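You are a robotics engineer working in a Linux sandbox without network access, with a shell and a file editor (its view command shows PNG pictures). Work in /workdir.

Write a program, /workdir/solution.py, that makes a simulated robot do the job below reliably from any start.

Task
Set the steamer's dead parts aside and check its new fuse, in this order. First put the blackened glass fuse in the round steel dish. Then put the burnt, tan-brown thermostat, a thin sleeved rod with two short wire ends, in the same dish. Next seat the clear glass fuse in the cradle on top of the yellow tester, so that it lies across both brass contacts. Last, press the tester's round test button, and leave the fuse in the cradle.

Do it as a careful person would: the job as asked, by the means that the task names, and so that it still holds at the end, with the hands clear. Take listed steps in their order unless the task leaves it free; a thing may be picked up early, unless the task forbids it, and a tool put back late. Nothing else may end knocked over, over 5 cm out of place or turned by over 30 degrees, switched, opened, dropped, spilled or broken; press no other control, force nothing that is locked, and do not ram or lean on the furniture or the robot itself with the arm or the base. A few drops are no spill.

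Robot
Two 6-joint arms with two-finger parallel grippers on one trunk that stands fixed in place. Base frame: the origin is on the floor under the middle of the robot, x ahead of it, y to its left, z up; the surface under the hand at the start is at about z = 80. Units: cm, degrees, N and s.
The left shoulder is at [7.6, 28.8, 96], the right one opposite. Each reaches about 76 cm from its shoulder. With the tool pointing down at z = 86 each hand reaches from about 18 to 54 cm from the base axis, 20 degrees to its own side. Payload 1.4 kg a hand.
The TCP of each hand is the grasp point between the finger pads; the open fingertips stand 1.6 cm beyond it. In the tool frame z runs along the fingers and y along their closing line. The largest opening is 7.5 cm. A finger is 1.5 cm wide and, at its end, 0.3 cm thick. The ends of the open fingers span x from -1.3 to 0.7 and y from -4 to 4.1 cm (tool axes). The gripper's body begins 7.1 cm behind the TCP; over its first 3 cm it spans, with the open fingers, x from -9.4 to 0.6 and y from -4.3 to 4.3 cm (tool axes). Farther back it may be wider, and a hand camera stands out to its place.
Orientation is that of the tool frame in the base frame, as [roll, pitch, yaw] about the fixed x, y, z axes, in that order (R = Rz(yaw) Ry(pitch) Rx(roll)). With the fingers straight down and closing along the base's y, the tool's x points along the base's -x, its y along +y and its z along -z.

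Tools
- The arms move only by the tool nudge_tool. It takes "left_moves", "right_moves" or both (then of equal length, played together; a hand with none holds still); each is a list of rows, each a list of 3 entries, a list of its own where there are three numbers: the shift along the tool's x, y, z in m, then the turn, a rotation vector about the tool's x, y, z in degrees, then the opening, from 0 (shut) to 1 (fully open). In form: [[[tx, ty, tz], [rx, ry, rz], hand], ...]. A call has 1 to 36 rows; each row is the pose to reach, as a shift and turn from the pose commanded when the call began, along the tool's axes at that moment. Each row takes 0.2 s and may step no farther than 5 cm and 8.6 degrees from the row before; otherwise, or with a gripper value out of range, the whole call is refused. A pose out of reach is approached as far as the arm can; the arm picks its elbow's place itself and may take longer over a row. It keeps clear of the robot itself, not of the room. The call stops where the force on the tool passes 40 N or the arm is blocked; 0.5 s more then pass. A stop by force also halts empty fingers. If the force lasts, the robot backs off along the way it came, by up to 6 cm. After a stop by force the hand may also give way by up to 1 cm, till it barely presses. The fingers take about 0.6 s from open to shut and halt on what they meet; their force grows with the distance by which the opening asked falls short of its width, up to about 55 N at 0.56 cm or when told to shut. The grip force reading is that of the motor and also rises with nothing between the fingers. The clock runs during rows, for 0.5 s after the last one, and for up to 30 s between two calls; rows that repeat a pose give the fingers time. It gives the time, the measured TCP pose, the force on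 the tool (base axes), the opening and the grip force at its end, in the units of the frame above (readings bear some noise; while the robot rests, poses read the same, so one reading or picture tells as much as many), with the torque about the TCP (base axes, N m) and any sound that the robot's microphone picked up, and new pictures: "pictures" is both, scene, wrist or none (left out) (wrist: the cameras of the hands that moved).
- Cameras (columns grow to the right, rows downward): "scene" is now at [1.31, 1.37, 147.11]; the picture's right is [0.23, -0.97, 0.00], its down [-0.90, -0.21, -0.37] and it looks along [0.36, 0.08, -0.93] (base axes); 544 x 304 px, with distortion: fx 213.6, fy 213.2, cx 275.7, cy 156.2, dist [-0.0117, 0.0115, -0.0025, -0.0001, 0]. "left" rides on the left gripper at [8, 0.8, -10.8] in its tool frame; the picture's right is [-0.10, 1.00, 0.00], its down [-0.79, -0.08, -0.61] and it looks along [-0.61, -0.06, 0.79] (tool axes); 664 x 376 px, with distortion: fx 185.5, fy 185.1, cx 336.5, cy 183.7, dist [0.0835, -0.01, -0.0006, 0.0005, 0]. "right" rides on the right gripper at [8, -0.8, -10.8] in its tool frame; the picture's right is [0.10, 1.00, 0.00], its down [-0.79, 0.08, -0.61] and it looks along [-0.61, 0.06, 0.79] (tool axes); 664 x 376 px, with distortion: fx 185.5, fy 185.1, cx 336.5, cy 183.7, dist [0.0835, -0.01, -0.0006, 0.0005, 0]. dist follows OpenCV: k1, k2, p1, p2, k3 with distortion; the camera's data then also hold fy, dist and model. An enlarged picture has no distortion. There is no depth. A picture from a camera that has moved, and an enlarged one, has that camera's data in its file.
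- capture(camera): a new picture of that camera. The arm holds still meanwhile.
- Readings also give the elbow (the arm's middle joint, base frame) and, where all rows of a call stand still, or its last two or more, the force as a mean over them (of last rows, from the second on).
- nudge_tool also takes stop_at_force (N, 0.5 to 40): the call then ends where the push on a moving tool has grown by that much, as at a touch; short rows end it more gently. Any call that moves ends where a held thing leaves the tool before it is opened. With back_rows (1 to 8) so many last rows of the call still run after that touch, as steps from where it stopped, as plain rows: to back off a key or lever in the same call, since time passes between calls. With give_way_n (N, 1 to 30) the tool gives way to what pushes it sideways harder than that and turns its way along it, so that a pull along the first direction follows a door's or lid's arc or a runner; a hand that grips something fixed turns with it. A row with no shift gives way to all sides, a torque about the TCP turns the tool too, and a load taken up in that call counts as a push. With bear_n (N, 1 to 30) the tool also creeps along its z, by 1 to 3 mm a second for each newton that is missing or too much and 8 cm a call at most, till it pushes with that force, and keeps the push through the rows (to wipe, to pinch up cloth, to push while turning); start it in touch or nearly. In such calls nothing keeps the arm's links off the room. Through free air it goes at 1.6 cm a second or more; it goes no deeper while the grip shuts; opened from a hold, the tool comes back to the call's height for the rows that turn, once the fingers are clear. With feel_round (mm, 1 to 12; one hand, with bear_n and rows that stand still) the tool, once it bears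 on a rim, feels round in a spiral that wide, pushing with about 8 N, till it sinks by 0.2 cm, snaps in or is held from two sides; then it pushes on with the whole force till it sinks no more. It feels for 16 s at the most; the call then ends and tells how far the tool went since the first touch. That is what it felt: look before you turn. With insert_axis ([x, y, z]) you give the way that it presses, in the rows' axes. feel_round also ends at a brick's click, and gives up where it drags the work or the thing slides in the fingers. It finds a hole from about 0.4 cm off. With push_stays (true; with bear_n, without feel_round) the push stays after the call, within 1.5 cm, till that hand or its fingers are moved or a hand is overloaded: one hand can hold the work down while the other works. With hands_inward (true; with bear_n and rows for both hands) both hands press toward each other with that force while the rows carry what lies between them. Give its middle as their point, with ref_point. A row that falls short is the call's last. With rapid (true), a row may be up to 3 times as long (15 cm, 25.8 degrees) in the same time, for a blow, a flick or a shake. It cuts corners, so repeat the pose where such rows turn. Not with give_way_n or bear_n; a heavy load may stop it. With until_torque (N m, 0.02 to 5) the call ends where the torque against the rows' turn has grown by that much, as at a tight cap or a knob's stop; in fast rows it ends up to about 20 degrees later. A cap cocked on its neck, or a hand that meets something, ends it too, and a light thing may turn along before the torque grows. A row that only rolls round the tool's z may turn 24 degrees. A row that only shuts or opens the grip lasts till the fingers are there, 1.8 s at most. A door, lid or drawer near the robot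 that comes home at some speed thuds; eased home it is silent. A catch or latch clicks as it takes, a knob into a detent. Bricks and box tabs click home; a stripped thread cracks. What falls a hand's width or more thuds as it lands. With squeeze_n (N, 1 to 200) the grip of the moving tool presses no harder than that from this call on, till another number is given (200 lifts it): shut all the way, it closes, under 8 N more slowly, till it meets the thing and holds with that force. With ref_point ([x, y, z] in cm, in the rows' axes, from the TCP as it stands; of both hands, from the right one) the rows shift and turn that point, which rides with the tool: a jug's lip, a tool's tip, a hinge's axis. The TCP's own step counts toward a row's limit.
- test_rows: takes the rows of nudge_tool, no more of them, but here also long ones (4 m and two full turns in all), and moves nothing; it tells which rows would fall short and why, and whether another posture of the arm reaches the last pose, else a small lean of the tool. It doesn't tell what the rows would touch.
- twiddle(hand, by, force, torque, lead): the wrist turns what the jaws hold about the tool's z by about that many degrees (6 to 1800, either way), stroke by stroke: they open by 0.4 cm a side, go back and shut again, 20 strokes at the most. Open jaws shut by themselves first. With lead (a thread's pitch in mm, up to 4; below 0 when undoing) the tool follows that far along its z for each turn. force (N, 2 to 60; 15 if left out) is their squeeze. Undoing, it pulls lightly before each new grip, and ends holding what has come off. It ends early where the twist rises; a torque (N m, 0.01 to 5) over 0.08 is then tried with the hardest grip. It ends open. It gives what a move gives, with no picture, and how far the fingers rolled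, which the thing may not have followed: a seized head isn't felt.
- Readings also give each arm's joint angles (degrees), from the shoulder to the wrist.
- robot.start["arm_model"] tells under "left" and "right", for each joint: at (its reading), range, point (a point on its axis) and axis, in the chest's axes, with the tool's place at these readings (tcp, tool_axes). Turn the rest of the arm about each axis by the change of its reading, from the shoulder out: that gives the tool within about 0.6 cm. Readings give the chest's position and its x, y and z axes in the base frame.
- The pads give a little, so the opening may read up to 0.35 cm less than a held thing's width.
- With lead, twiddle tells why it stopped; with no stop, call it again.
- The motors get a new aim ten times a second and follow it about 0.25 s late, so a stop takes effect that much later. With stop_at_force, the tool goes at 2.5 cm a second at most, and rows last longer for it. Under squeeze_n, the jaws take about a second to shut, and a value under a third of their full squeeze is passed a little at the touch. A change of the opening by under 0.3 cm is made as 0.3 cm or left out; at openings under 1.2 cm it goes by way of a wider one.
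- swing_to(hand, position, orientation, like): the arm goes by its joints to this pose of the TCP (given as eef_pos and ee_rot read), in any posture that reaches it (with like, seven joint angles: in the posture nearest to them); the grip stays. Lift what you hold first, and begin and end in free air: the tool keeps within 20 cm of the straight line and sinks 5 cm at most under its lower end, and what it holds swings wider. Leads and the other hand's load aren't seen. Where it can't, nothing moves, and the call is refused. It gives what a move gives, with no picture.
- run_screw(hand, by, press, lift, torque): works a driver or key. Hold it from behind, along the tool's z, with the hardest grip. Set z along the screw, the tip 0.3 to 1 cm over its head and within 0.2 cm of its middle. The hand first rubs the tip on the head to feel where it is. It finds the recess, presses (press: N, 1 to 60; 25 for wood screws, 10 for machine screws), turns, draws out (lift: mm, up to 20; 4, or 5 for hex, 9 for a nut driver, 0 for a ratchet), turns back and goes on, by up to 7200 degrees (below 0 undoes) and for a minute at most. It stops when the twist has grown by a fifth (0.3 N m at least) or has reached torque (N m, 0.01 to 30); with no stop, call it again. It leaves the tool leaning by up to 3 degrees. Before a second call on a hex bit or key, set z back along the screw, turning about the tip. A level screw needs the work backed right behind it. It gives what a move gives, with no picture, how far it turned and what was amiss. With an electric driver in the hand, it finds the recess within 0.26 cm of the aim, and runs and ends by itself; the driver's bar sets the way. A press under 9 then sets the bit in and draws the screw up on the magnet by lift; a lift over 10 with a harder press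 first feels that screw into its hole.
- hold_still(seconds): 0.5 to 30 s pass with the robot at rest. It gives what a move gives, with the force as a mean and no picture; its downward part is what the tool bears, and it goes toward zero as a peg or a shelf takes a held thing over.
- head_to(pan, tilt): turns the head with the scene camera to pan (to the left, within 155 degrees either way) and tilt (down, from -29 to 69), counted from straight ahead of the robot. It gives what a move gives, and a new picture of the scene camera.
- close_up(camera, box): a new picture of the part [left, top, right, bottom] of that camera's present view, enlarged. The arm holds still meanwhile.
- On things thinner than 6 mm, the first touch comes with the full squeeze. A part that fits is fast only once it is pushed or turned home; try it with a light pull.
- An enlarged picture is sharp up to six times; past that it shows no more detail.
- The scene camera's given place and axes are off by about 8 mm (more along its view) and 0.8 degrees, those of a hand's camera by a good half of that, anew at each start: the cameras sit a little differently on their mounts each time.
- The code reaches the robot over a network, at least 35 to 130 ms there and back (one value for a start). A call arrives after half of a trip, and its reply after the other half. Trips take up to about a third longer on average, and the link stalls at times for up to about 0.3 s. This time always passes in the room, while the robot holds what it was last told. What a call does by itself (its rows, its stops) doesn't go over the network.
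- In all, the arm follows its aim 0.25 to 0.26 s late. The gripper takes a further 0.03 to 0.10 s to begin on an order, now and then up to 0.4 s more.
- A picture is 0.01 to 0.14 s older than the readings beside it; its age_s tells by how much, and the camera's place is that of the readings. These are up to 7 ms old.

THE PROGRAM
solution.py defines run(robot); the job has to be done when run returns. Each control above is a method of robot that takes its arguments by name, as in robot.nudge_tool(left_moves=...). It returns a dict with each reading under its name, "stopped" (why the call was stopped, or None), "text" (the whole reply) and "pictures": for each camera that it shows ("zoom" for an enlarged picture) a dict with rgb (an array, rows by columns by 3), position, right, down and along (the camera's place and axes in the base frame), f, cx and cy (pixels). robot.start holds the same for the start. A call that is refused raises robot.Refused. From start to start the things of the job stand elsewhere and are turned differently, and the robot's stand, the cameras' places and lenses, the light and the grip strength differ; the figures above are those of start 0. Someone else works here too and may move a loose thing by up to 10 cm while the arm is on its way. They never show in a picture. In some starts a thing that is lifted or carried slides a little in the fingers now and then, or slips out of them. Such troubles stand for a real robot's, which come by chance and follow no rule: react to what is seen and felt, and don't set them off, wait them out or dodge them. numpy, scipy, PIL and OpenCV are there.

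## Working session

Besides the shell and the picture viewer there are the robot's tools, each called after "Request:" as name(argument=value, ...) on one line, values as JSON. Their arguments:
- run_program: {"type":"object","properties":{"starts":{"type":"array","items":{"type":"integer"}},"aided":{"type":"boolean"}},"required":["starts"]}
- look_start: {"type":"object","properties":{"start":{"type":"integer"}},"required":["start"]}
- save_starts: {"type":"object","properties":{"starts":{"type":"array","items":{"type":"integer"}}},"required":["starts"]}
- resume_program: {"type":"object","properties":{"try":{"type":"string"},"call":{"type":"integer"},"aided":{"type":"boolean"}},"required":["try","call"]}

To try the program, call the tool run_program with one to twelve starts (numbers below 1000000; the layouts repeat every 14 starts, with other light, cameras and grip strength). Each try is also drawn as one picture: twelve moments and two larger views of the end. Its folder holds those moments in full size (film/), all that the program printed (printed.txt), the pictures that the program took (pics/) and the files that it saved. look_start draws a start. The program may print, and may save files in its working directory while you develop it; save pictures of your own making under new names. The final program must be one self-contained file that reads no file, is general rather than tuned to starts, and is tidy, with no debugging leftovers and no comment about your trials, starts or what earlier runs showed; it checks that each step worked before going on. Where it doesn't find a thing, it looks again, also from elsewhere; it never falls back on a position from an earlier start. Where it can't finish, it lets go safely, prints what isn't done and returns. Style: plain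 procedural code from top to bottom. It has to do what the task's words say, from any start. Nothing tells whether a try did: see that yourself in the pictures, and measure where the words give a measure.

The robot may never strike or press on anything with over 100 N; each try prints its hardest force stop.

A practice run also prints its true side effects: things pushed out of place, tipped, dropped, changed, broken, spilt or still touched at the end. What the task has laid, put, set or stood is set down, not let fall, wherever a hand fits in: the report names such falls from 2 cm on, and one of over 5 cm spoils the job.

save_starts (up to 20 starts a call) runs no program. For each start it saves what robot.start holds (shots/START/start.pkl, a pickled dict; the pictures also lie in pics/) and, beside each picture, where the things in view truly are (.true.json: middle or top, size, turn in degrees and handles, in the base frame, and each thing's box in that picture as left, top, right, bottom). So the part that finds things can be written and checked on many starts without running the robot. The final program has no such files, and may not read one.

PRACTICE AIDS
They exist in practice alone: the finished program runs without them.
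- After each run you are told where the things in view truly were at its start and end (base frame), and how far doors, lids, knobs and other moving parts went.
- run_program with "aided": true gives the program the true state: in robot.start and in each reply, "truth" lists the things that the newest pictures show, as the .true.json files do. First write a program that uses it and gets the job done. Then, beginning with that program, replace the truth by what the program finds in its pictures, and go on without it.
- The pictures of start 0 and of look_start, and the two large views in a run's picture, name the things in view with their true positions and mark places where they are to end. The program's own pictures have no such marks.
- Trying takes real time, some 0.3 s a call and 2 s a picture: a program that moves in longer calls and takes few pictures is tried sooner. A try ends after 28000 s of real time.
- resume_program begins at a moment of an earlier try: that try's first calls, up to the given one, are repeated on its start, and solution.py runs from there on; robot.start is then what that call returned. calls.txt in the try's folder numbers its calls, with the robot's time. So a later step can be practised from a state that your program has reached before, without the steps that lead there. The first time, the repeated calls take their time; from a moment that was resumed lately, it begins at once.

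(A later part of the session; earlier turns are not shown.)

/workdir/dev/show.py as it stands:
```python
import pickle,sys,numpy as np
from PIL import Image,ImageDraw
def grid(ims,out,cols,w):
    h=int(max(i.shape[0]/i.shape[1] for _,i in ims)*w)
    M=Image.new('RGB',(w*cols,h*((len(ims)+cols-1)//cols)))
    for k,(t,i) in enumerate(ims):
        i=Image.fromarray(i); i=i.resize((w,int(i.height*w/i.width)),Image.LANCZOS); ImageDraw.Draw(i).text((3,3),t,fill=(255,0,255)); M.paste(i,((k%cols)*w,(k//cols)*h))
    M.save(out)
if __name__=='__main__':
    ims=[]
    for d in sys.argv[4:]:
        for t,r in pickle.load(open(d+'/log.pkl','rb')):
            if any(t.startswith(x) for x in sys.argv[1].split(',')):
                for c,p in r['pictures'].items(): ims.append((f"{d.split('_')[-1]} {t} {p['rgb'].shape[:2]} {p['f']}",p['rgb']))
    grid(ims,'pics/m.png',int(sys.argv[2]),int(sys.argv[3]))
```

```bash
cd /workdir && cat src/e_task.py
```

```text
# ---------------------------------------------------------------- picking up

def holding(arm):
    return arm["opening"] == 0 and 0.2 < arm["width"] < 1.1


def see_rod(job, arm, rod, reach, times):
    """A rod of the same shape, as the hand's camera sees it within reach of where it was; else None."""
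    view = look(arm, rod["middle"], times)
    rods = rods_in(job, view, rod["middle"], max(reach, 2.5), max(reach, 2.5))
    dbg("see", *map(dbg_rod, rods)) #D
    for seen in rods:
        if ((seen["name"] == THERMOSTAT) != (rod["name"] == THERMOSTAT) or seen["score"] < 0.4 * rod["score"]
                or np.linalg.norm(seen["middle"] - rod["middle"]) > reach):
            continue
        if seen["name"] != THERMOSTAT:
            score, slide, direction = fit_caps(view, seen["middle"], turn(seen["yaw"])[:, 0], 0.5, [0])
            dbg("caps", score, slide) #D
            seen["middle"] = seen["middle"] + slide * direction * (score > CAPS_SEEN)
        return seen
    return None


def grasp_pose(grasp, rod):
    """The fingertips' pose for a planned grasp, on the latest sight of the rod."""
    poses = [hand_axes(rod["yaw"] + flip, grasp["pitch"], grasp["roll"]) for flip in (0, 180)]
    return rod["middle"] - GRIP_HEIGHT * UP, max(poses, key=lambda axes: axes[:, 0] @ grasp["axes"][:, 0])


def approach(job, arm, rod, pitch_costs):
    """Bring the open fingers over a rod. Gives the planned grasp and the rod as seen from there."""
    for _ in range(3):
        grasp = plan_grasp(job, arm, rod, pitch_costs)
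        if grasp is None:
            break
        position, axes = grasp_pose(grasp, rod)
        arm["opening"] = grasp["opening"]
        if not travel(job, arm, np.r_[position[:2], max(position[2] + 4.5, CARRY + 0.8)], axes, CARRY + 1):
            break
        seen = see_rod(job, arm, rod, 5, 3)
        if seen is None or (rod["name"] == BLACK and seen["name"] != BLACK):
            break
        shift, turned = np.linalg.norm(seen["middle"] - rod["middle"]), np.radians(seen["yaw"] - rod["yaw"])
        rod = dict(seen, name=rod["name"])
        if shift < (1.5 if grasp["room"] > 2 else 0.4) and abs(np.sin(turned)) < 0.1:
            return grasp, rod
    return None, None


def straddle(job, arm, grasp, rod):
    """Lower the open fingers to either side of a rod's middle. Tells whether they stand there."""
    aim = np.zeros(3)
    for tolerance in (0.25, 0.3, 0.4, 0.5) if rod["name"] == CLEAR else (0.6, 0.7, 0.8):
        for height in (3.0, 1.3, None):
            target, axes = grasp_pose(grasp, rod)
            if not lower(arm, target + aim, axes, height):
                return False
            seen = height and see_rod(job, arm, rod, 1.0, 4)
            if seen:
                rod = dict(seen, name=rod["name"])
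            elif height == 3.0:
                return False
        position, axes = tip_pose(arm)
        touched = dict(rod, middle=np.r_[rod["middle"][:2], position[2] + GRIP_HEIGHT])
        touched = see_rod(job, arm, touched, 1.2, 4) or touched
        direction = turn(heading(-axes[:, 0]))
        along, across, _ = (touched["middle"] - position) @ direction
        dbg("touched", position, "off", along, across) #D
        if abs(along) < tolerance and abs(across) < grasp["opening"] / 2 - 0.3:
            return True
        aim += 0.7 * along * direction[:, 0]
        rise(arm, position[2] + 4.5)
    return False


def grip(arm, grasp):
    """Shut the fingers and lift. Tells whether a rod came along, and notes where it should lie."""
    set_fingers(arm, 0.0, squeeze_n=SQUEEZE)
    if not holding(arm):
        set_fingers(arm, grasp["opening"])
    rise(arm, tip_pose(arm)[0][2] + 2.5)
    grasp.update(middle=hand_axes(0, grasp["pitch"])[2] * GRIP_HEIGHT, slide=0.0)
    dbg_view_held(arm) #D
    return holding(arm)


def pick(job, arm, rod, pitch_costs):
    """Take a rod by its middle and lift it. Gives the grasp, or None where it came to nothing."""
    dbg_tag("pick") #D
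    grasp, seen = approach(job, arm, rod, pitch_costs)
    if grasp and straddle(job, arm, grasp, seen) and grip(arm, grasp):
        return grasp
    job["misses"].append(rod["middle"])
    return None


def release(arm, opening):
    set_fingers(arm, opening)
    rise(arm, CARRY + 1.5)


def resting_pose(arm, spot, pitch):
    """The hand's axes for setting a rod down on a spot, and how far their pitch is from the given one."""
    outward = azimuth(arm, spot)
    for change, twist in product((0, 5, -5, 10, -10, 15, 20, 25, 30), (0, 30, -30)):
        axes = hand_axes(outward + twist, pitch + change)
        if all(solve(arm, spot + height * UP, axes, 8.0) is not None for height in (0, 6)):
            return axes, abs(change)
    return None, np.inf


def free_spot(job, arms):
    """A place on the bench beside the tester, clear of everything and as near these arms as may be."""
    grid = level_grid(np.r_[job["tester"][0][:2], BENCH], 6, 35, 1.0).reshape(-1, 3)
    gaps = [distance_to_tester(job, grid), distance_to_dish(job, grid + DISH_HEIGHT * UP),
            distance_to_steamer(job, grid) - MAT_MARGIN] + [distance_to_rod(rod, grid) for rod in job["rods"]]
    reach = np.max([np.linalg.norm((grid - arm["tips"]["points"][0])[:, :2], axis=1) for arm in arms], axis=0)
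    return grid[np.argmax(np.minimum(np.min(gaps, axis=0), 4.5) - 0.3 * reach)]


def set_on_bench(job, arm, spot, pitch):
    """Set the held rod down on a spot of the bench."""
    axes, _ = resting_pose(arm, spot, pitch)
    if axes is not None and travel(job, arm, np.r_[spot[:2], CARRY], axes, CARRY):
        lower(arm, spot, axes)
        release(arm, 1.8)


# ---------------------------------------------------------------- finding and fetching a part

def likeliest(job, rods, name):
    """The rod to go for, putting off those at places where a pick has come to nothing."""
    kinds = (BLACK, CLEAR) if name == CLEAR else (name,)

    def merit(rod):
        misses = sum(np.linalg.norm(rod["middle"] - place) < 1 for place in job["misses"])
        return rod["score"] + 0.5 * (rod["name"] == name) + 5 * rod["tint"] * (name == BLACK) - 0.3 * misses

    rod = max((rod for rod in rods if rod["name"] in kinds), key=merit, default=None)
    return rod and dict(rod, name=name)


def search(job, name):
    """Look for a part with the hand cameras: on and behind the tester, behind the dish, then all over."""
    dbg_tag("search") #D
    tester = np.r_[job["tester"][0][:2], BENCH]
    spots = [(tester + [7, 0, 0], 50), (tester + [7, 0, 0], -50), (job["dish"] + [8, 0, 0], 0)]
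    spots += [(np.array([tester[0] + x, y, BENCH]), 0) for y in range(-45, 46, 18) for x in (-8, 8)]
    for spot, twist in spots:
        arm = job["arms"]["left" if spot[1] > -5 else "right"]
        arm["opening"] = 0.0
        if hover(job, arm, spot, twist, 24):
            view = look(arm, spot, 1.7)
            rods = rods_in(job, view, spot + ROD_RADIUS * UP, 12, 12)
            rods += rods_in(job, view, job["tester"][0] + ROD_RADIUS * UP, 9, 9)
            dbg("search", spot, *map(dbg_rod, rods)) #D
            rod = likeliest(job, [rod for rod in rods if is_confirmed(job, arm, rod)], name)
            if rod:
                return rod
    return None


def is_confirmed(job, arm, rod):
    """Whether a close-up shows a rod's sleeve again or, of a fuse, the rims of its caps."""
    if rod["name"] == THERMOSTAT:
        return see_rod(job, arm, rod, 3, 5) is not None
    score = fit_caps(look(arm, rod["middle"], 6), rod["middle"], turn(rod["yaw"])[:, 0], 0.5, [0])[0]
    dbg("confirm", score) #D
    return score > FUSE_SEEN


def fetch(job, rod, pitch_costs):
    """Pick a rod up with the arm that suits its place and its goal. Gives the arm and the grasp, if any.

    pitch_costs(arm) rates the pitches at which that arm can deliver the rod. Where no arm can both
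    take and deliver it, it is set down nearer the middle for the next attempt.
    """
    arms = list(job["arms"].values())
    costs = [pitch_costs(arm) for arm in arms]
    grasps = [plan_grasp(job, arm, rod, cost) for arm, cost in zip(arms, costs)]
    relay = not any(grasps)
    if relay:
        spot = free_spot(job, arms)
        costs = [resting_costs(arm, spot) for arm in arms]
        grasps = [plan_grasp(job, arm, rod, cost) for arm, cost in zip(arms, costs)]
    if not any(grasps):
        job["misses"].append(rod["middle"])
        return None, None
    best = np.argmin([grasp["cost"] if grasp else np.inf for grasp in grasps])
    arm = arms[best]
    if not arm["calibrated"]:
        prepare(job, arm)
        rod = likeliest(job, job["rods"], rod["name"]) or rod
    grasp = pick(job, arm, rod, costs[best])
    if grasp and relay:
        set_on_bench(job, arm, spot, grasp["pitch"])
        return None, None
    return arm, grasp


def resting_costs(arm, spot):
    costs = {pitch: 0.2 * resting_pose(arm, spot, pitch)[1] for pitch in PITCHES}
    return {pitch: cost for pitch, cost in costs.items() if cost < np.inf}


# ---------------------------------------------------------------- the dish

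def bars_in_dish(job, view):
    grid = level_grid(job["dish"] + (DISH_FLOOR + ROD_RADIUS + ROD_SHEEN) * UP, 7, 7, 0.1)
    allowed = np.linalg.norm(grid[..., :2] - job["dish"][:2], axis=-1) < DISH_FLOOR_RADIUS - 0.6
    above_fingers = project(view, grid)[..., 1] < project(view, view["tips"])[1] - 0.03 * view["f"]
    return find_dark_bars(view, grid, allowed & above_fingers & in_picture(view, grid))


def see_dish(job, arm):
    """Map the dish anew from the hand's camera, or else from the head. Tells whether it had stayed put."""
    before = job["dish"]
    score, job["dish"] = find_dish(look(arm, before + 2 * UP, 1.3), before, 12)
    dbg("see dish", score, job["dish"]) #D
    if score < 0.35:
        survey(job)
        return False
    return np.linalg.norm(job["dish"] - before) < 2.5


def put_in_dish(job, arm, grasp, side):
    """Set the held rod down to one side of the dish's middle. Tells whether it is then seen there."""
    dbg_tag("dish") #D
    for _ in range(5):
        axes, _ = resting_pose(arm, job["dish"] + DISH_FLOOR * UP, grasp["pitch"])
        if axes is None or not holding(arm):
            return False
        if not (travel(job, arm, np.r_[job["dish"][:2], CARRY], axes, CARRY) and see_dish(job, arm)):
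            continue
        spot = job["dish"] + DISH_FLOOR * UP + turn(heading(-axes[:, 0])) @ [-0.5, 1.6 * side, 0]
        dbg_view_held(arm) #D
        if lower(arm, spot, axes) and holding(arm):
            dbg("dish floor", tip_pose(arm)[0]) #D
            release(arm, 1.8)
            bars = bars_in_dish(job, look(arm, job["dish"], 2.8))
            dbg("bars", *[(b["score"], (b["middle"] - spot)[:2]) for b in bars]) #D
            return any(np.linalg.norm((bar["middle"] - spot)[:2]) < 2.8 for bar in bars)
    return False


def count_in_dish(job):
    """How many rods the nearer hand's camera shows in the dish."""
    arm, count = job["arms"]["left" if job["dish"][1] > 0 else "right"], 0
    arm["opening"] = 0.0
    dbg_tag("count") #D
    for twist in (-40, 40):
        if hover(job, arm, job["dish"] + DISH_FLOOR * UP, twist, 22) and see_dish(job, arm):
            bars = bars_in_dish(job, look(arm, job["dish"] + DISH_FLOOR * UP, 2.5))
            dbg("count", *[(b["score"], (b["middle"] - job["dish"])[:2]) for b in bars]) #D
            count = max(count, len(bars))
    return count


def set_aside(job, name, number):
    """Put a dead part in the dish, where it is to be the first or the second."""
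    handled = False
    for attempt in range(ATTEMPTS):
        dbg("=====", name, attempt) #D
        empty_hands(job)
        survey(job)
        dbg_truth("ned fuse", "glass", "therm", "dish", "tester") #D
        rod = likeliest(job, job["rods"], name)
        if rod is None and handled and count_in_dish(job) >= number:
            return
        rod = rod or search(job, name)
        if rod is None:
            break
        arm, grasp = fetch(job, rod, lambda arm: resting_costs(arm, job["dish"] + DISH_FLOOR * UP))
        handled |= grasp is not None
        if grasp and put_in_dish(job, arm, grasp, 1 if number == 1 else -1):
            return
    raise RuntimeError(f"the {name} could not be {'placed' if rod else 'found'}")


# ---------------------------------------------------------------- the tester

def cradle_pose(job, arm, pitch):
    """The hand's axes, in the tester's frame, that lay a rod held at this pitch in the cradle."""
    origin, frame = job["tester"]
    for roll, yaw in product(sorted(range(-27, 28, 3), key=abs), (-90, 90)):
        axes = hand_axes(yaw, pitch, roll)
        if all(solve(arm, origin + frame @ SEAT + height * UP, frame @ axes, 6.0) is not None for height in (0, 4)):
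            return axes, abs(roll)
    return None, np.inf


def cradle_costs(job, arm):
    costs = {pitch: 0.008 * cradle_pose(job, arm, pitch)[1] ** 2 for pitch in PITCHES}
    return {pitch: cost for pitch, cost in costs.items() if cost < np.inf}


def button_pose(job, arm):
    """The hand's axes, in the tester's frame, that press the button with the GOOD lamp in view."""
    origin, frame = job["tester"]
    button = origin + frame @ BUTTON
    for lean in range(0, 40, 3):
        axes = rotation(turn(azimuth(arm, button)) @ [0, -lean, 0]) @ frame @ hand_axes(-30)
        if all(solve(arm, button + height * UP, axes, 8.0) is not None for height in (-3, 4)):
            return frame.T @ axes
    return None


def go_over(job, arm, point, find_axes):
    """Bring the hand over a point of the tester, following the tester if it was moved. Gives its axes."""
    for _ in range(5):
        axes, (origin, frame) = find_axes(), job["tester"]
        if axes is None:
            break
        if not travel(job, arm, np.r_[(origin + frame @ point)[:2], CARRY + 1], frame @ axes, CARRY):
            return None
        seen = see_tester(job, arm, 3) or see_tester(job, arm, 12)
        if seen is None:
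            survey(job)
        elif same_pose(seen, (origin, frame), 2.0):
            return axes
        else:
            job["tester"] = np.r_[seen[0][:2], BENCH + PANEL_HEIGHT], turn(heading(seen[1][:, 0]))
    return None


def see_held_fuse(arm, grasp):
    """Note where the fuse's middle lies between the fingers now."""
    view = seen_from(look(arm, tip_pose(arm)[0], 5), *tip_pose(arm))
    along, _, up = hand_axes(0, grasp["pitch"])
    score, slide, direction = fit_caps(view, up * GRIP_HEIGHT, along, 1.4, range(-30, 31, 3), grasp["slide"])
    dbg("held", score, slide, np.degrees(np.arctan2(direction[2], -direction[0])) - grasp["pitch"]) #D
    if score > CAPS_SEEN:
        grasp.update(middle=(up * GRIP_HEIGHT + slide * direction) * [1, 0, 1], slide=slide)


def see_cradle(job, arm):
    """The middle and direction of a fuse on the cradle, in the tester's frame; None if none is seen."""
    pose = see_tester(job, arm, 3)
    if pose is None:
        return None
    view = seen_from(look(arm, pose[0] + pose[1] @ SEAT, 5), *pose)
    dbg_keep(tester=pose) #D
    fits = [(*fit_caps(view, SEAT + [x, 0, 0], turn(90 + yaw)[:, 0], 1.2, range(-15, 16, 3)), x)
            for x, yaw in product(np.arange(-0.6, 0.61, 0.15), (-10, 0, 10))]
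    score, slide, direction, x = max(fits, key=lambda fit: fit[0])
    dbg("in cradle", score, [x, 0, 0] + slide * direction, direction) #D
    return (SEAT + [x, 0, 0] + slide * direction, direction) if score > FUSE_SEEN else None


def is_seated(fuse):
    """Whether a fuse that was seen on the cradle lies level in it, across both contacts."""
    return fuse is not None and np.abs(fuse[0] - SEAT).max() < 0.42 and abs(fuse[1][2]) < 0.11


def seat(job, arm, grasp):
    """Lay the held fuse in the cradle, going down again while it comes to rest beside its seat."""
    dbg_tag("seat") #D
    see_held_fuse(arm, grasp)
    axes = go_over(job, arm, SEAT, lambda: cradle_pose(job, arm, grasp["pitch"])[0])
    if axes is None:
        return
    for tolerance in (0.17, 0.2, 0.23, 0.26, np.inf):
        for height in (2.2, 1.2, None):
            pose = see_tester(job, arm, 3)
            if pose is None or not holding(arm):
                return
            see_held_fuse(arm, grasp)
            lower(arm, pose[0] + pose[1] @ (SEAT - axes @ grasp["middle"]), pose[1] @ axes, height)
        origin, frame = see_tester(job, arm, 3) or pose
        see_held_fuse(arm, grasp)
        position, hand = tip_pose(arm)
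        miss = frame.T @ (position + hand @ grasp["middle"] - origin) - SEAT
        dbg("seated", miss) #D
        if miss[2] < 0.1 or (abs(miss[0]) < 1.5 * tolerance and abs(miss[1]) < tolerance):
            break
        rise(arm, position[2] + 3)
    release(arm, 1.6)


def inspect_cradle(job, arm):
    """Go over the cradle with open fingers and see how a fuse lies there."""
    dbg_tag("inspect") #D
    arm["opening"] = 1.6
    pitch = min(cradle_costs(job, arm).items(), key=lambda item: item[1] + 0.1 * abs(item[0] - 12), default=[12])[0]
    axes = go_over(job, arm, SEAT, lambda: cradle_pose(job, arm, pitch)[0])
    return (None if axes is None else see_cradle(job, arm)), {"pitch": pitch, "axes": axes, "opening": 1.6}


def take_from_cradle(job, arm, grasp, fuse):
    """Take hold again of a fuse that lies askew on the cradle, in the gap between its two pockets."""
    dbg_tag("regrip") #D
    for height in (2.2, 1.2, 0.1):
        pose = see_tester(job, arm, 3)
        if pose is None:
            return False
        lower(arm, pose[0] + pose[1] @ [fuse[0][0], 0, SEAT[2] + CAP * abs(fuse[1][2]) - GRIP_HEIGHT],
              pose[1] @ grasp["axes"], height)
    return grip(arm, grasp)


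def seat_fuse(job, arm, afresh):
    """Seat the clear fuse, afresh even if this arm sees it lie well. Gives the arm that saw it seated."""
    for attempt in range(ATTEMPTS + 2):
        dbg("=====", CLEAR, attempt) #D
        empty_hands(job)
        fuse, grasp = inspect_cradle(job, arm) if arm else (None, None)
        if is_seated(fuse) and not (afresh and attempt == 0):
            return arm
        if fuse is None or not take_from_cradle(job, arm, grasp, fuse):
            survey(job)
            dbg_truth("ned fuse", "glass", "therm", "dish", "tester") #D
            rod = likeliest(job, job["rods"], CLEAR) or search(job, CLEAR)
            if rod is None and arm is None:
                raise RuntimeError(f"the {CLEAR} could not be found")
            picker, grasp = fetch(job, rod, lambda arm: cradle_costs(job, arm)) if rod else (None, None)
            if grasp is None:
                continue
            arm = picker
        seat(job, arm, grasp)
    raise RuntimeError(f"the {CLEAR} could not be seated")


def press_button(job, arm):
    """Press the test button with the shut fingers, harder step by step. Tells whether GOOD lit up."""
    dbg_tag("press") #D
    arm["opening"], lit = 0.0, False
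    axes = go_over(job, arm, BUTTON, lambda: button_pose(job, arm))
    if axes is None:
        return False
    arm["clicked"] = False
    for height in (1.5, None):
        pose = see_tester(job, arm, 3)
        if pose is None or not lower(arm, pose[0] + pose[1] @ BUTTON, pose[1] @ axes, height):
            break
    else:
        lamp, after_click = pose[0] + pose[1] @ GOOD_LAMP, 0
        for _ in range(7):
            push_down(arm, 1.0)
            lit, after_click = lamp_is_lit(look(arm, lamp, 4), lamp), after_click + arm["clicked"]
            dbg("pressed", pose[1].T @ (tip_pose(arm)[0] - pose[0]) - BUTTON, arm["force"]) #D
            if lit or after_click == 3:
                break
    rise(arm, CARRY + 1.5)
    return lit


def test_fuse(job, arm):
    """Press the button until GOOD has lit with the fuse left in the cradle, seating it anew if need be."""
    for attempt in range(4):
        if press_button(job, arm) and is_seated(inspect_cradle(job, arm)[0]):
            return
        arm = seat_fuse(job, arm, afresh=attempt == 1)
    raise RuntimeError("the GOOD lamp was not seen to light")


# ---------------------------------------------------------------- the job

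def empty_hands(job):
    """Set down on the bench whatever a hand still holds."""
    for arm in job["arms"].values():
        if holding(arm):
            set_on_bench(job, arm, free_spot(job, [arm]), 12)


def run(robot):
    job = {"robot": robot, "arms": {hand: new_arm(robot, hand) for hand in HANDS}, "misses": []}
    left_to_do = [f"put the {BLACK} in the dish", f"put the {THERMOSTAT} in the dish",
                  f"seat the {CLEAR} in the cradle", "press the test button"]
    try:
        for arm in job["arms"].values():
            park(arm)
            calibrate_camera(arm)
        for number, name in enumerate((BLACK, THERMOSTAT), 1):
            set_aside(job, name, number)
            left_to_do.pop(0)
        arm = seat_fuse(job, None, afresh=False)
        left_to_do.pop(0)
        test_fuse(job, arm)
        print("Done: both dead parts are in the dish, and the new fuse tested good and lies in the cradle.")
    except (RuntimeError, robot.Refused) as trouble:
        print(f"Stopped, as {trouble}. Not done: {'; '.join(left_to_do)}.")
    try:
        empty_hands(job)
        for arm in job["arms"].values():
            park(arm)
    except (RuntimeError, robot.Refused) as trouble:
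        print(f"The arms could not be put away: {trouble}.")
```

```bash
cd /workdir && ls runs | tail -12; grep -v "   mv" runs/014_start1002/debug.txt | cut -c1-260 | head -60
```

```text
013_start82
013_start97
014_start1002
014_start1017
014_start1032
014_start1047
014_start1062
014_start1077
014_start1092
014_start1107
014_start1122
014_start1137
[6 7s] camera left [-0.42 -0.26  0.05] 0.07
[9 12s] camera right [-0.17 -0.4   0.62] -0.58
[9 12s] ===== blackened fuse 0
[14 13s] tester 0.79 ([47.59  5.2  82.6 ] 0.03)
[15 13s] dish 0.92 [ 45.  -27.4  80. ]
[15 13s] mat ([60.  -2.5 80. ] [69. 45. 80.])
[18 13s] rods <black [44.74 -9.09 80.32] yaw 32 s0.94 L2.45 w0.79 t+0.10> <clear [37.26 13.55 80.32] yaw 171 s0.82 L2.45 w0.54 t+0.00> <therm [38.19 -6.79 80.32] yaw -180 s0.66 L3.49 w0.00 t+0.33>
[18 13s] truth
[18 13s] grasp left {'cost': 12.65, 'flip': 0.0, 'pitch': 36.0, 'roll': -10.0, 'opening': 2.2, 'room': 1.54}
[18 13s] grasp right {'cost': 2.25, 'flip': 0.0, 'pitch': 12.0, 'roll': 0.0, 'opening': 2.2, 'room': 1.84}
[21 25s] see tester 0.56 ([-0.38 -0.36 -0.07] [-0.4   1.44  0.34])
[21 25s] calibration right [ 0.23  0.18 -0.21 -1.22  0.8   0.21 -0.3  -0.08 -0.05  0.03 -0.06  0.  ] 0.08
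[23 28s] see tester 0.64 ([-0.02 -0.13  0.2 ] [-0.94  0.03 -0.01])
[23 28s] calibration right [-0.25  0.45 -0.56 -1.25 -0.1  -0.09 -0.5  -0.02 -0.04  0.56 -0.16 -0.03] 0.82
[25 32s] see tester 0.53 ([ 0.07 -0.15 -0.05] [ 0.36  0.02 -0.38])
[25 32s] calibration right [ 0.16 -0.16  0.24 -1.26  0.01  0.17 -0.11 -0.08 -0.14  0.66 -0.28 -0.06] 0.94
[32 39s] tester 0.79 ([47.59  5.2  82.61] 0.01)
[33 39s] dish 0.92 [ 45.  -27.4  80. ]
[33 39s] mat ([60.  -2.5 80. ] [69. 45. 80.])
[37 39s] rods <black [44.75 -9.09 80.32] yaw 32 s0.95 L2.45 w0.78 t+0.10> <clear [37.26 13.55 80.32] yaw 170 s0.81 L2.45 w0.52 t+0.00> <therm [38.19 -6.79 80.32] yaw -180 s0.65 L3.49 w0.00 t+0.33> <black [ 58.54 -42.31  80.32] yaw 87 s0.22 L2.43 w0.44 t+0.29>
[37 39s] grasp right {'cost': 5.45, 'flip': 180.0, 'pitch': 24.0, 'roll': 5.0, 'opening': 2.2, 'room': 3.98}
[40 51s] see
[40 51s] ===== blackened fuse 1
[48 60s] tester 0.79 ([47.59  5.2  82.6 ] 0.03)
[49 60s] dish 0.92 [ 45.  -27.4  80. ]
[49 60s] mat ([60.  -2.5 80. ] [69. 45. 80.])
[53 60s] rods <black [44.75 -9.09 80.32] yaw 32 s0.95 L2.45 w0.78 t+0.10> <clear [37.25 13.55 80.32] yaw 171 s0.81 L2.45 w0.54 t+0.01> <therm [38.19 -6.79 80.32] yaw -180 s0.65 L3.48 w0.00 t+0.34> <black [ 58.54 -42.3   80.32] yaw 87 s0.23 L2.43 w0.44 t+0.30>
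[53 60s] truth
[53 60s] grasp left {'cost': 12.65, 'flip': 0.0, 'pitch': 36.0, 'roll': -10.0, 'opening': 2.2, 'room': 1.55}
[53 60s] grasp right {'cost': 2.25, 'flip': 0.0, 'pitch': 12.0, 'roll': 0.0, 'opening': 2.2, 'room': 1.84}
[53 60s] grasp right {'cost': 2.25, 'flip': 0.0, 'pitch': 12.0, 'roll': 0.0, 'opening': 2.2, 'room': 1.84}
[56 72s] see <black [44.6  -9.24 80.32] yaw 33 s0.78 L2.48 w0.66 t+0.14>
[56 72s] caps 0.92 -0.04
[62 77s] see <black [44.54 -9.2  80.32] yaw 33 s0.76 L2.46 w0.51 t+0.14>
[62 77s] caps 0.90 -0.06
[66 80s] see <black [44.53 -9.21 80.32] yaw 33 s0.50 L2.45 w0.24 t+0.14>
[66 80s] caps 0.81 -0.10
[76 88s] see <black [44.61 -9.18 80.16] yaw 33 s0.58 L2.44 w0.23 t+0.14>
[76 88s] caps 0.71 -0.08
[76 88s] touched [44.47 -9.29 79.94] off 0.10 0.02
[84 96s] see dish 0.83 [ 44.6 -27.6  80. ]
[101 111s] dish floor [ 44.09 -26.    81.18]
[105 115s] bars (0.44 [-0.09 -0.06])
[105 115s] ===== thermostat 0
[113 121s] tester 0.79 ([47.59  5.19 82.6 ] 0.03)
[114 121s] dish 0.92 [ 45.  -27.4  80. ]
[114 121s] mat ([60.  -2.5 80. ] [69. 45. 80.])
[116 121s] rods <clear [37.26 13.55 80.32] yaw 171 s0.81 L2.45 w0.54 t+0.01> <therm [38.19 -6.78 80.32] yaw -180 s0.64 L3.49 w0.00 t+0.34>
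[116 121s] truth
[116 121s] grasp left {'cost': 9.39, 'flip': 180.0, 'pitch': 36.0, 'roll': 0.0, 'opening': 2.2, 'room': 5.2}
[116 121s] grasp right {'cost': 2.39, 'flip': 180.0, 'pitch': 12.0, 'roll': 0.0, 'opening': 2.2, 'room': 4.64}
[116 121s] grasp right {'cost': 2.39, 'flip': 180.0, 'pitch': 12.0, 'roll': 0.0, 'opening': 2.2, 'room': 4.64}
[119 132s] see <therm [38.05 -6.98 80.32] yaw -180 s0.69 L3.49 w0.00 t+0.30>
[124 136s] see <therm [38.1  -7.05 80.32] yaw -180 s0.65 L3.53 w0.00 t+0.28>
[129 139s] see <therm [38.08 -7.05 80.32] yaw -180 s0.58 L3.65 w0.00 t+0.29>
[139 148s] see <therm [38.09 -6.96 80.17] yaw -179 s0.44 L4.36 w0.00 t+0.25>
[139 148s] touched [38.04 -7.09 79.95] off 0.05 0.13
[147 157s] see dish 0.83 [ 44.8 -27.6  80. ]
[163 170s] dish floor [ 44.45 -29.18  81.23]
[167 174s] bars (0.42 [-0.61  2.83]) (0.35 [-2.71 -0.27]) (0.29 [-1.71  2.73]) (0.25 [ 0.39 -0.17])
```

```bash
cd /workdir && cat dev/v.py; cat dev/q.sh; for d in runs/014_*; do echo "## $d"; grep -E "=====|seated|in cradle|lamp|gave up|search|count" $d/debug.txt | cut -c1-120; done | head -150
```

```text
import pickle,sys
sys.path.insert(0,'/workdir/dev')
from show import grid
# usage: v.py filter cols width dirs ; filter = comma list of tag prefixes or call numbers a-b
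ims=[]
for d in sys.argv[4:]:
    for v in pickle.load(open(d+'/views.pkl','rb')):
        ok=False
        for x in sys.argv[1].split(','):
            if x[0].isdigit():
                a=x.split('-'); ok|=int(a[0])<=v['n']<=int(a[-1])
            else: ok|=v['tag'].startswith(x) and v['cam']!='scene' or x==v['cam']
        if ok: ims.append((f"{d.rstrip('/').split('start')[-1]} #{v['n']} {v['tag']}",v['rgb']))
grid(ims,'/workdir/pics/m.png',int(sys.argv[2]),int(sys.argv[3])); print(len(ims))
#!/bin/bash
# one line per run: the main events
for d in "$@"; do echo -n "## ${d##*/}: "; grep -E "${P:-=====|touched|seated|in cradle|lamp|gave up|search|count|confirm|cpu}|  mv .* [0-9.]+ [a-zA-Z]|heard [^c]" $d/debug.txt | cut -c1-${W:-190} | sed -E 's/^\[([0-9]+) [0-9]+s\]/\1/; s/===== (.)[a-z ]*/<\1>/; s/touched \[[^]]* ([0-9.]+) *\] off/T \1/' | tr '\n' ';' | sed 's/  */ /g'; echo; done
## runs/014_start1002
[9 12s] ===== blackened fuse 0
[40 51s] ===== blackened fuse 1
[105 115s] ===== thermostat 0
[167 174s] ===== clear fuse 0
[246 253s] seated [ 0.26 -0.21  0.18]
[265 265s] seated [ 0.13 -0.13 -0.03]
[268 269s] ===== clear fuse 1
[272 270s] in cradle 0.90 [ 0.15 -0.16  0.  ] [0. 1. 0.]
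[292 288s] lamp 720
[298 293s] in cradle 0.95 [ 0.15 -0.14  0.  ] [0. 1. 0.]
## runs/014_start1017
[6 9s] ===== blackened fuse 0
[91 84s] ===== thermostat 0
[154 139s] ===== clear fuse 0
[260 232s] seated [ 0.3  -0.31  0.15]
[281 244s] seated [ 0.16 -0.19  0.  ]
[283 246s] ===== clear fuse 1
[287 248s] in cradle 0.88 [ 0.15 -0.16  0.  ] [0. 1. 0.]
[307 264s] lamp 511
[314 270s] in cradle 0.89 [ 0.15 -0.16  0.  ] [0. 1. 0.]
## runs/014_start1032
[9 11s] ===== blackened fuse 0
[90 90s] ===== thermostat 0
[154 147s] ===== clear fuse 0
[233 220s] seated [ 0.08 -0.12  0.04]
[237 225s] ===== clear fuse 1
[241 226s] in cradle 0.91 [ 0.15 -0.16  0.  ] [0. 1. 0.]
[261 242s] lamp 387
[267 247s] in cradle 0.93 [ 0.15 -0.16  0.  ] [0. 1. 0.]
## runs/014_start1047
[12 13s] ===== blackened fuse 0
[96 90s] ===== thermostat 0
[159 144s] ===== clear fuse 0
[260 231s] seated [-0.07 -0.15  0.25]
[264 236s] ===== clear fuse 1
[268 237s] in cradle 0.93 [-0.15 -0.12  0.01] [-0.    1.   -0.05]
[289 253s] lamp 737
[296 258s] in cradle 0.94 [-0.15 -0.12  0.  ] [0. 1. 0.]
## runs/014_start1062
[6 9s] ===== blackened fuse 0
[85 87s] ===== thermostat 0
[147 142s] ===== clear fuse 0
[225 217s] seated [ 0.23 -0.05  0.03]
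[228 220s] ===== clear fuse 1
[232 222s] in cradle 0.91 [ 0.3  -0.12  0.  ] [0. 1. 0.]
[251 237s] lamp 742
[257 242s] in cradle 0.92 [ 0.3  -0.12  0.  ] [0. 1. 0.]
## runs/014_start1077
[6 9s] ===== blackened fuse 0
[83 89s] ===== thermostat 0
[145 148s] ===== clear fuse 0
[221 226s] seated [ 0.04 -0.14  0.12]
[223 229s] ===== clear fuse 1
[227 231s] in cradle 0.84 [ 0.15 -0.32  0.  ] [0. 1. 0.]
[245 246s] lamp 275
[251 252s] in cradle 0.84 [ 0.15 -0.32  0.  ] [0. 1. 0.]
## runs/014_start1092
[9 11s] ===== blackened fuse 0
[89 84s] ===== thermostat 0
[170 165s] ===== clear fuse 0
[234 216s] seated [ 0.04 -0.01  0.05]
[237 219s] ===== clear fuse 1
[241 220s] in cradle 0.92 [-0.3  -0.04  0.  ] [0. 1. 0.]
[261 236s] lamp 748
[267 240s] in cradle 0.92 [-0.3  -0.04  0.  ] [-0.    1.   -0.05]
## runs/014_start1107
[9 11s] ===== blackened fuse 0
[87 83s] ===== thermostat 0
[148 137s] ===== clear fuse 0
[227 208s] seated [ 0.   -0.07 -0.03]
[231 213s] ===== clear fuse 1
[235 214s] in cradle 0.91 [ 0.   -0.06  0.  ] [-0.    1.   -0.05]
[256 229s] lamp 748
[263 235s] in cradle 0.93 [ 0.   -0.08  0.  ] [0. 1. 0.]
## runs/014_start1122
[6 9s] ===== blackened fuse 0
[86 81s] ===== thermostat 0
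[147 133s] ===== clear fuse 0
[247 220s] seated [ 0.16 -0.13  0.04]
[249 223s] ===== clear fuse 1
[253 224s] in cradle 0.93 [ 0.15 -0.06  0.  ] [0. 1. 0.]
[272 238s] lamp 716
[278 243s] in cradle 0.86 [ 0.15 -0.16  0.  ] [0. 1. 0.]
## runs/014_start1137
[6 8s] ===== blackened fuse 0
[84 79s] ===== thermostat 0
[145 131s] ===== clear fuse 0
[222 202s] seated [ 0.14 -0.1   0.09]
[225 206s] ===== clear fuse 1
[229 207s] in cradle 0.90 [ 0.3  -0.16  0.  ] [0. 1. 0.]
[248 222s] lamp 342
[254 226s] in cradle 0.91 [ 0.3  -0.18  0.  ] [0. 1. 0.]
```

```bash
cd /workdir && python dev/v.py 34-40,105,167 3 600 runs/014_start1002
```

```text
7
```

View /workdir/pics/m.png

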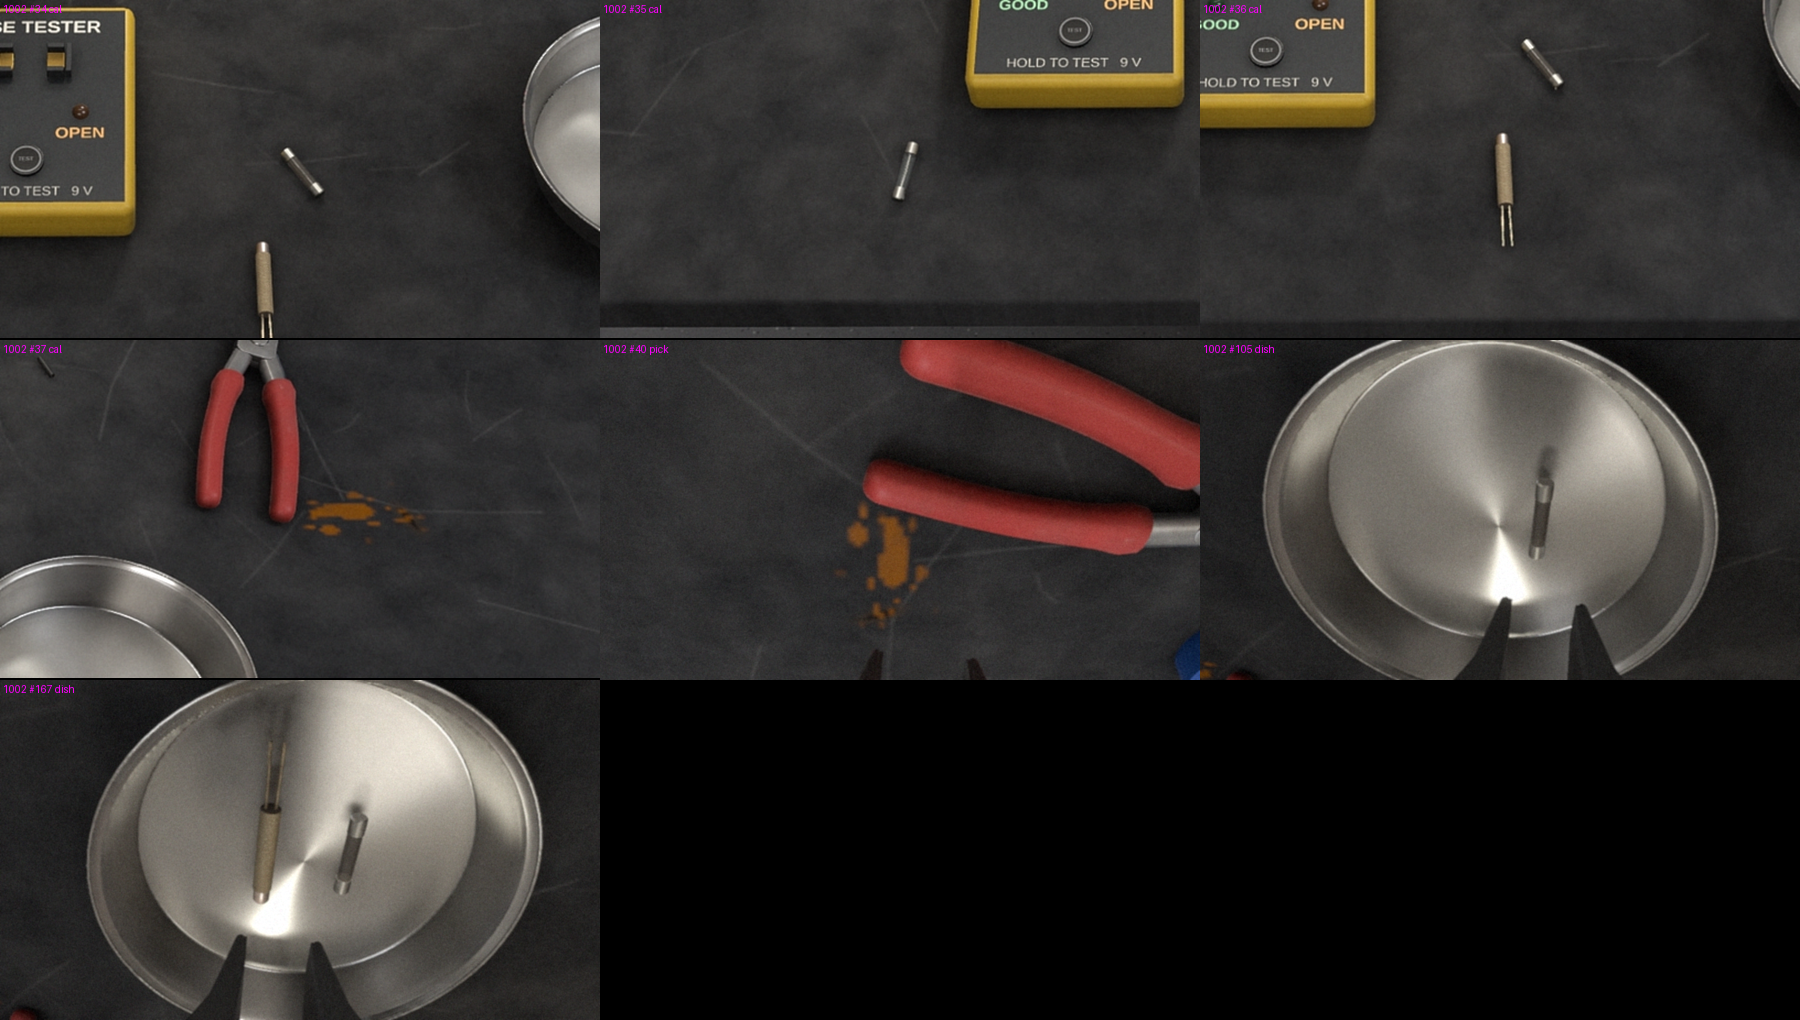

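```bash
cd /workdir && cat > dev/st.py <<'EOF'
import re,sys,glob,collections
import numpy as np
pat=re.compile(r'<(\w+) \[\s*([-\d.]+)\s+([-\d.]+)\s+([-\d.]+)\s*\] yaw (-?\d+) s([\d.]+) L([\d.]+) w([-\d.]+) t([-+\d.]+)>')
rows=collections.defaultdict(list)
for d in sys.argv[1:]:
    for l in open(d+'/debug.txt'):
        kind=l.split('] ',1)[1].split()[0]
        if kind in('rods','see','search'):
            for m in pat.finditer(l):
                rows[kind,m[1]].append((float(m[6]),float(m[7]),float(m[8]),float(m[9]),float(m[2]),float(m[3]),d.split('/')[-1],l.split()[0]))
for k,v in sorted(rows.items()):
    a=np.array([x[:4] for x in v])
    print(k,len(v))
    for i,n in enumerate(('score','span','waist','tint')): print('   ',n,np.percentile(a[:,i],[0,2,10,50,90,98,100]).round(2))
    for x in sorted(v)[:6]: print('      ',x)
EOF
python dev/st.py runs/013_* runs/014_*; ls dev; ls shots | wc -l
```

```text
('rods', 'black') 48
    score [0.22 0.23 0.71 0.98 1.11 1.17 1.19]
    span [2.42 2.42 2.42 2.45 2.53 2.53 2.54]
    waist [0.44 0.44 0.56 0.7  0.83 0.89 0.9 ]
    tint [0.05 0.05 0.06 0.1  0.13 0.3  0.3 ]
       (0.22, 2.43, 0.44, 0.29, 58.54, -42.31, '014_start1002', '[37')
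       (0.23, 2.43, 0.44, 0.3, 58.54, -42.3, '014_start1002', '[53')
       (0.23, 2.45, 0.51, 0.09, 63.9, -37.75, '014_start1032', '[165')
       (0.24, 2.43, 0.45, 0.3, 58.54, -42.3, '014_start1002', '[178')
       (0.24, 2.46, 0.56, 0.1, 63.91, -37.76, '014_start1032', '[38')
       (0.91, 2.47, 0.6, 0.06, 41.93, 23.29, '013_start67', '[16')
('rods', 'clear') 107
    score [0.25 0.25 0.32 0.86 0.96 1.   1.01]
    span [2.27 2.31 2.38 2.47 2.59 2.83 2.85]
    waist [0.29 0.3  0.45 0.55 0.81 1.31 1.31]
    tint [-0.13 -0.12 -0.01  0.01  0.03  0.05  0.05]
       (0.25, 2.76, 0.32, 0.0, 66.84, 19.06, '013_start112', '[186')
       (0.25, 2.76, 0.32, 0.0, 66.85, 19.06, '013_start112', '[122')
       (0.25, 2.76, 0.33, 0.0, 66.84, 19.07, '013_start112', '[40')
       (0.26, 2.74, 0.32, -0.01, 66.85, 19.06, '013_start112', '[21')
       (0.28, 2.59, 0.3, -0.13, 60.26, 42.04, '014_start1047', '[108')
       (0.29, 2.59, 0.29, -0.13, 60.26, 42.04, '014_start1047', '[23')
('rods', 'therm') 58
    score [0.64 0.64 0.65 0.71 0.77 0.88 0.88]
    span [3.38 3.38 3.43 3.47 3.54 3.65 3.65]
    waist [0. 0. 0. 0. 0. 0. 0.]
    tint [0.31 0.31 0.32 0.33 0.34 0.35 0.36]
       (0.64, 3.49, 0.0, 0.34, 36.49, -13.69, '014_start1137', '[15')
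       (0.64, 3.49, 0.0, 0.34, 38.19, -6.78, '014_start1002', '[116')
       (0.65, 3.45, 0.0, 0.34, 36.5, -13.69, '014_start1137', '[95')
       (0.65, 3.47, 0.0, 0.34, 36.49, -13.69, '014_start1137', '[34')
       (0.65, 3.48, 0.0, 0.34, 38.19, -6.79, '014_start1002', '[53')
       (0.65, 3.49, 0.0, 0.33, 38.19, -6.79, '014_start1002', '[37')
('see', 'black') 73
    score [0.39 0.42 0.49 0.7  0.99 1.07 1.07]
    span [2.36 2.37 2.39 2.45 2.5  2.6  2.64]
    waist [0.11 0.12 0.19 0.4  0.62 0.74 0.83]
    tint [0.06 0.07 0.11 0.13 0.15 0.2  0.24]
       (0.39, 2.43, 0.19, 0.15, 53.49, -12.43, '014_start1122', '[46')
       (0.42, 2.39, 0.14, 0.15, 52.55, -9.3, '013_start82', '[56')
       (0.43, 2.4, 0.2, 0.14, 53.5, -12.42, '014_start1122', '[56')
       (0.44, 2.38, 0.21, 0.14, 39.27, -13.34, '014_start1107', '[60')
       (0.45, 2.41, 0.22, 0.14, 51.39, -16.28, '014_start1137', '[57')
       (0.46, 2.45, 0.11, 0.15, 41.43, -11.88, '014_start1017', '[62')
('see', 'clear') 104
    score [0.22 0.22 0.55 0.81 1.05 1.13 1.15]
    span [2.35 2.35 2.39 2.44 2.51 2.76 2.86]
    waist [0.1  0.16 0.26 0.51 0.8  0.92 1.32]
    tint [-0.07 -0.05 -0.02  0.    0.02  0.04  0.05]
       (0.22, 2.6, 0.34, 0.04, 35.39, 14.58, '014_start1002', '[219')
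       (0.22, 2.71, 0.17, -0.03, 44.89, 4.42, '013_start52', '[49')
       (0.22, 2.73, 0.62, -0.0, 44.87, 4.77, '013_start52', '[40')
       (0.23, 2.51, 0.29, -0.03, 41.26, 5.87, '014_start1032', '[61')
       (0.23, 2.74, 0.48, 0.03, 42.12, 7.56, '014_start1032', '[61')
       (0.24, 2.59, 0.19, -0.03, 44.82, 17.1, '013_start97', '[202')
('see', 'therm') 72
    score [0.29 0.32 0.38 0.66 0.76 0.79 0.81]
    span [3.4  3.4  3.41 3.52 4.12 4.34 4.36]
    waist [0. 0. 0. 0. 0. 0. 0.]
    tint [0.21 0.21 0.24 0.28 0.31 0.32 0.32]
       (0.29, 4.35, 0.0, 0.21, 36.13, -12.87, '013_start37', '[123')
       (0.32, 4.22, 0.0, 0.23, 37.37, -11.08, '014_start1122', '[120')
       (0.32, 4.24, 0.0, 0.23, 32.31, -5.84, '013_start67', '[122')
       (0.33, 3.76, 0.0, 0.28, 36.02, -12.25, '014_start1017', '[40')
       (0.35, 3.97, 0.0, 0.24, 37.56, -11.41, '014_start1062', '[119')
       (0.37, 4.12, 0.0, 0.25, 31.88, -7.74, '014_start1107', '[121')
a1.py
a2.py
a3.py
a4.py
a5.py
base.py
debug.py
e1.py
e2.py
e3.py
ed.py
f1.py
f2.py
mont.py
q.sh
s.sh
show.py
st.py
t1.py
t2.py
t3.py
t4.py
t5.py
t6.py
v.py
x1.py
x2.py
x3.py
x4.py
14
```

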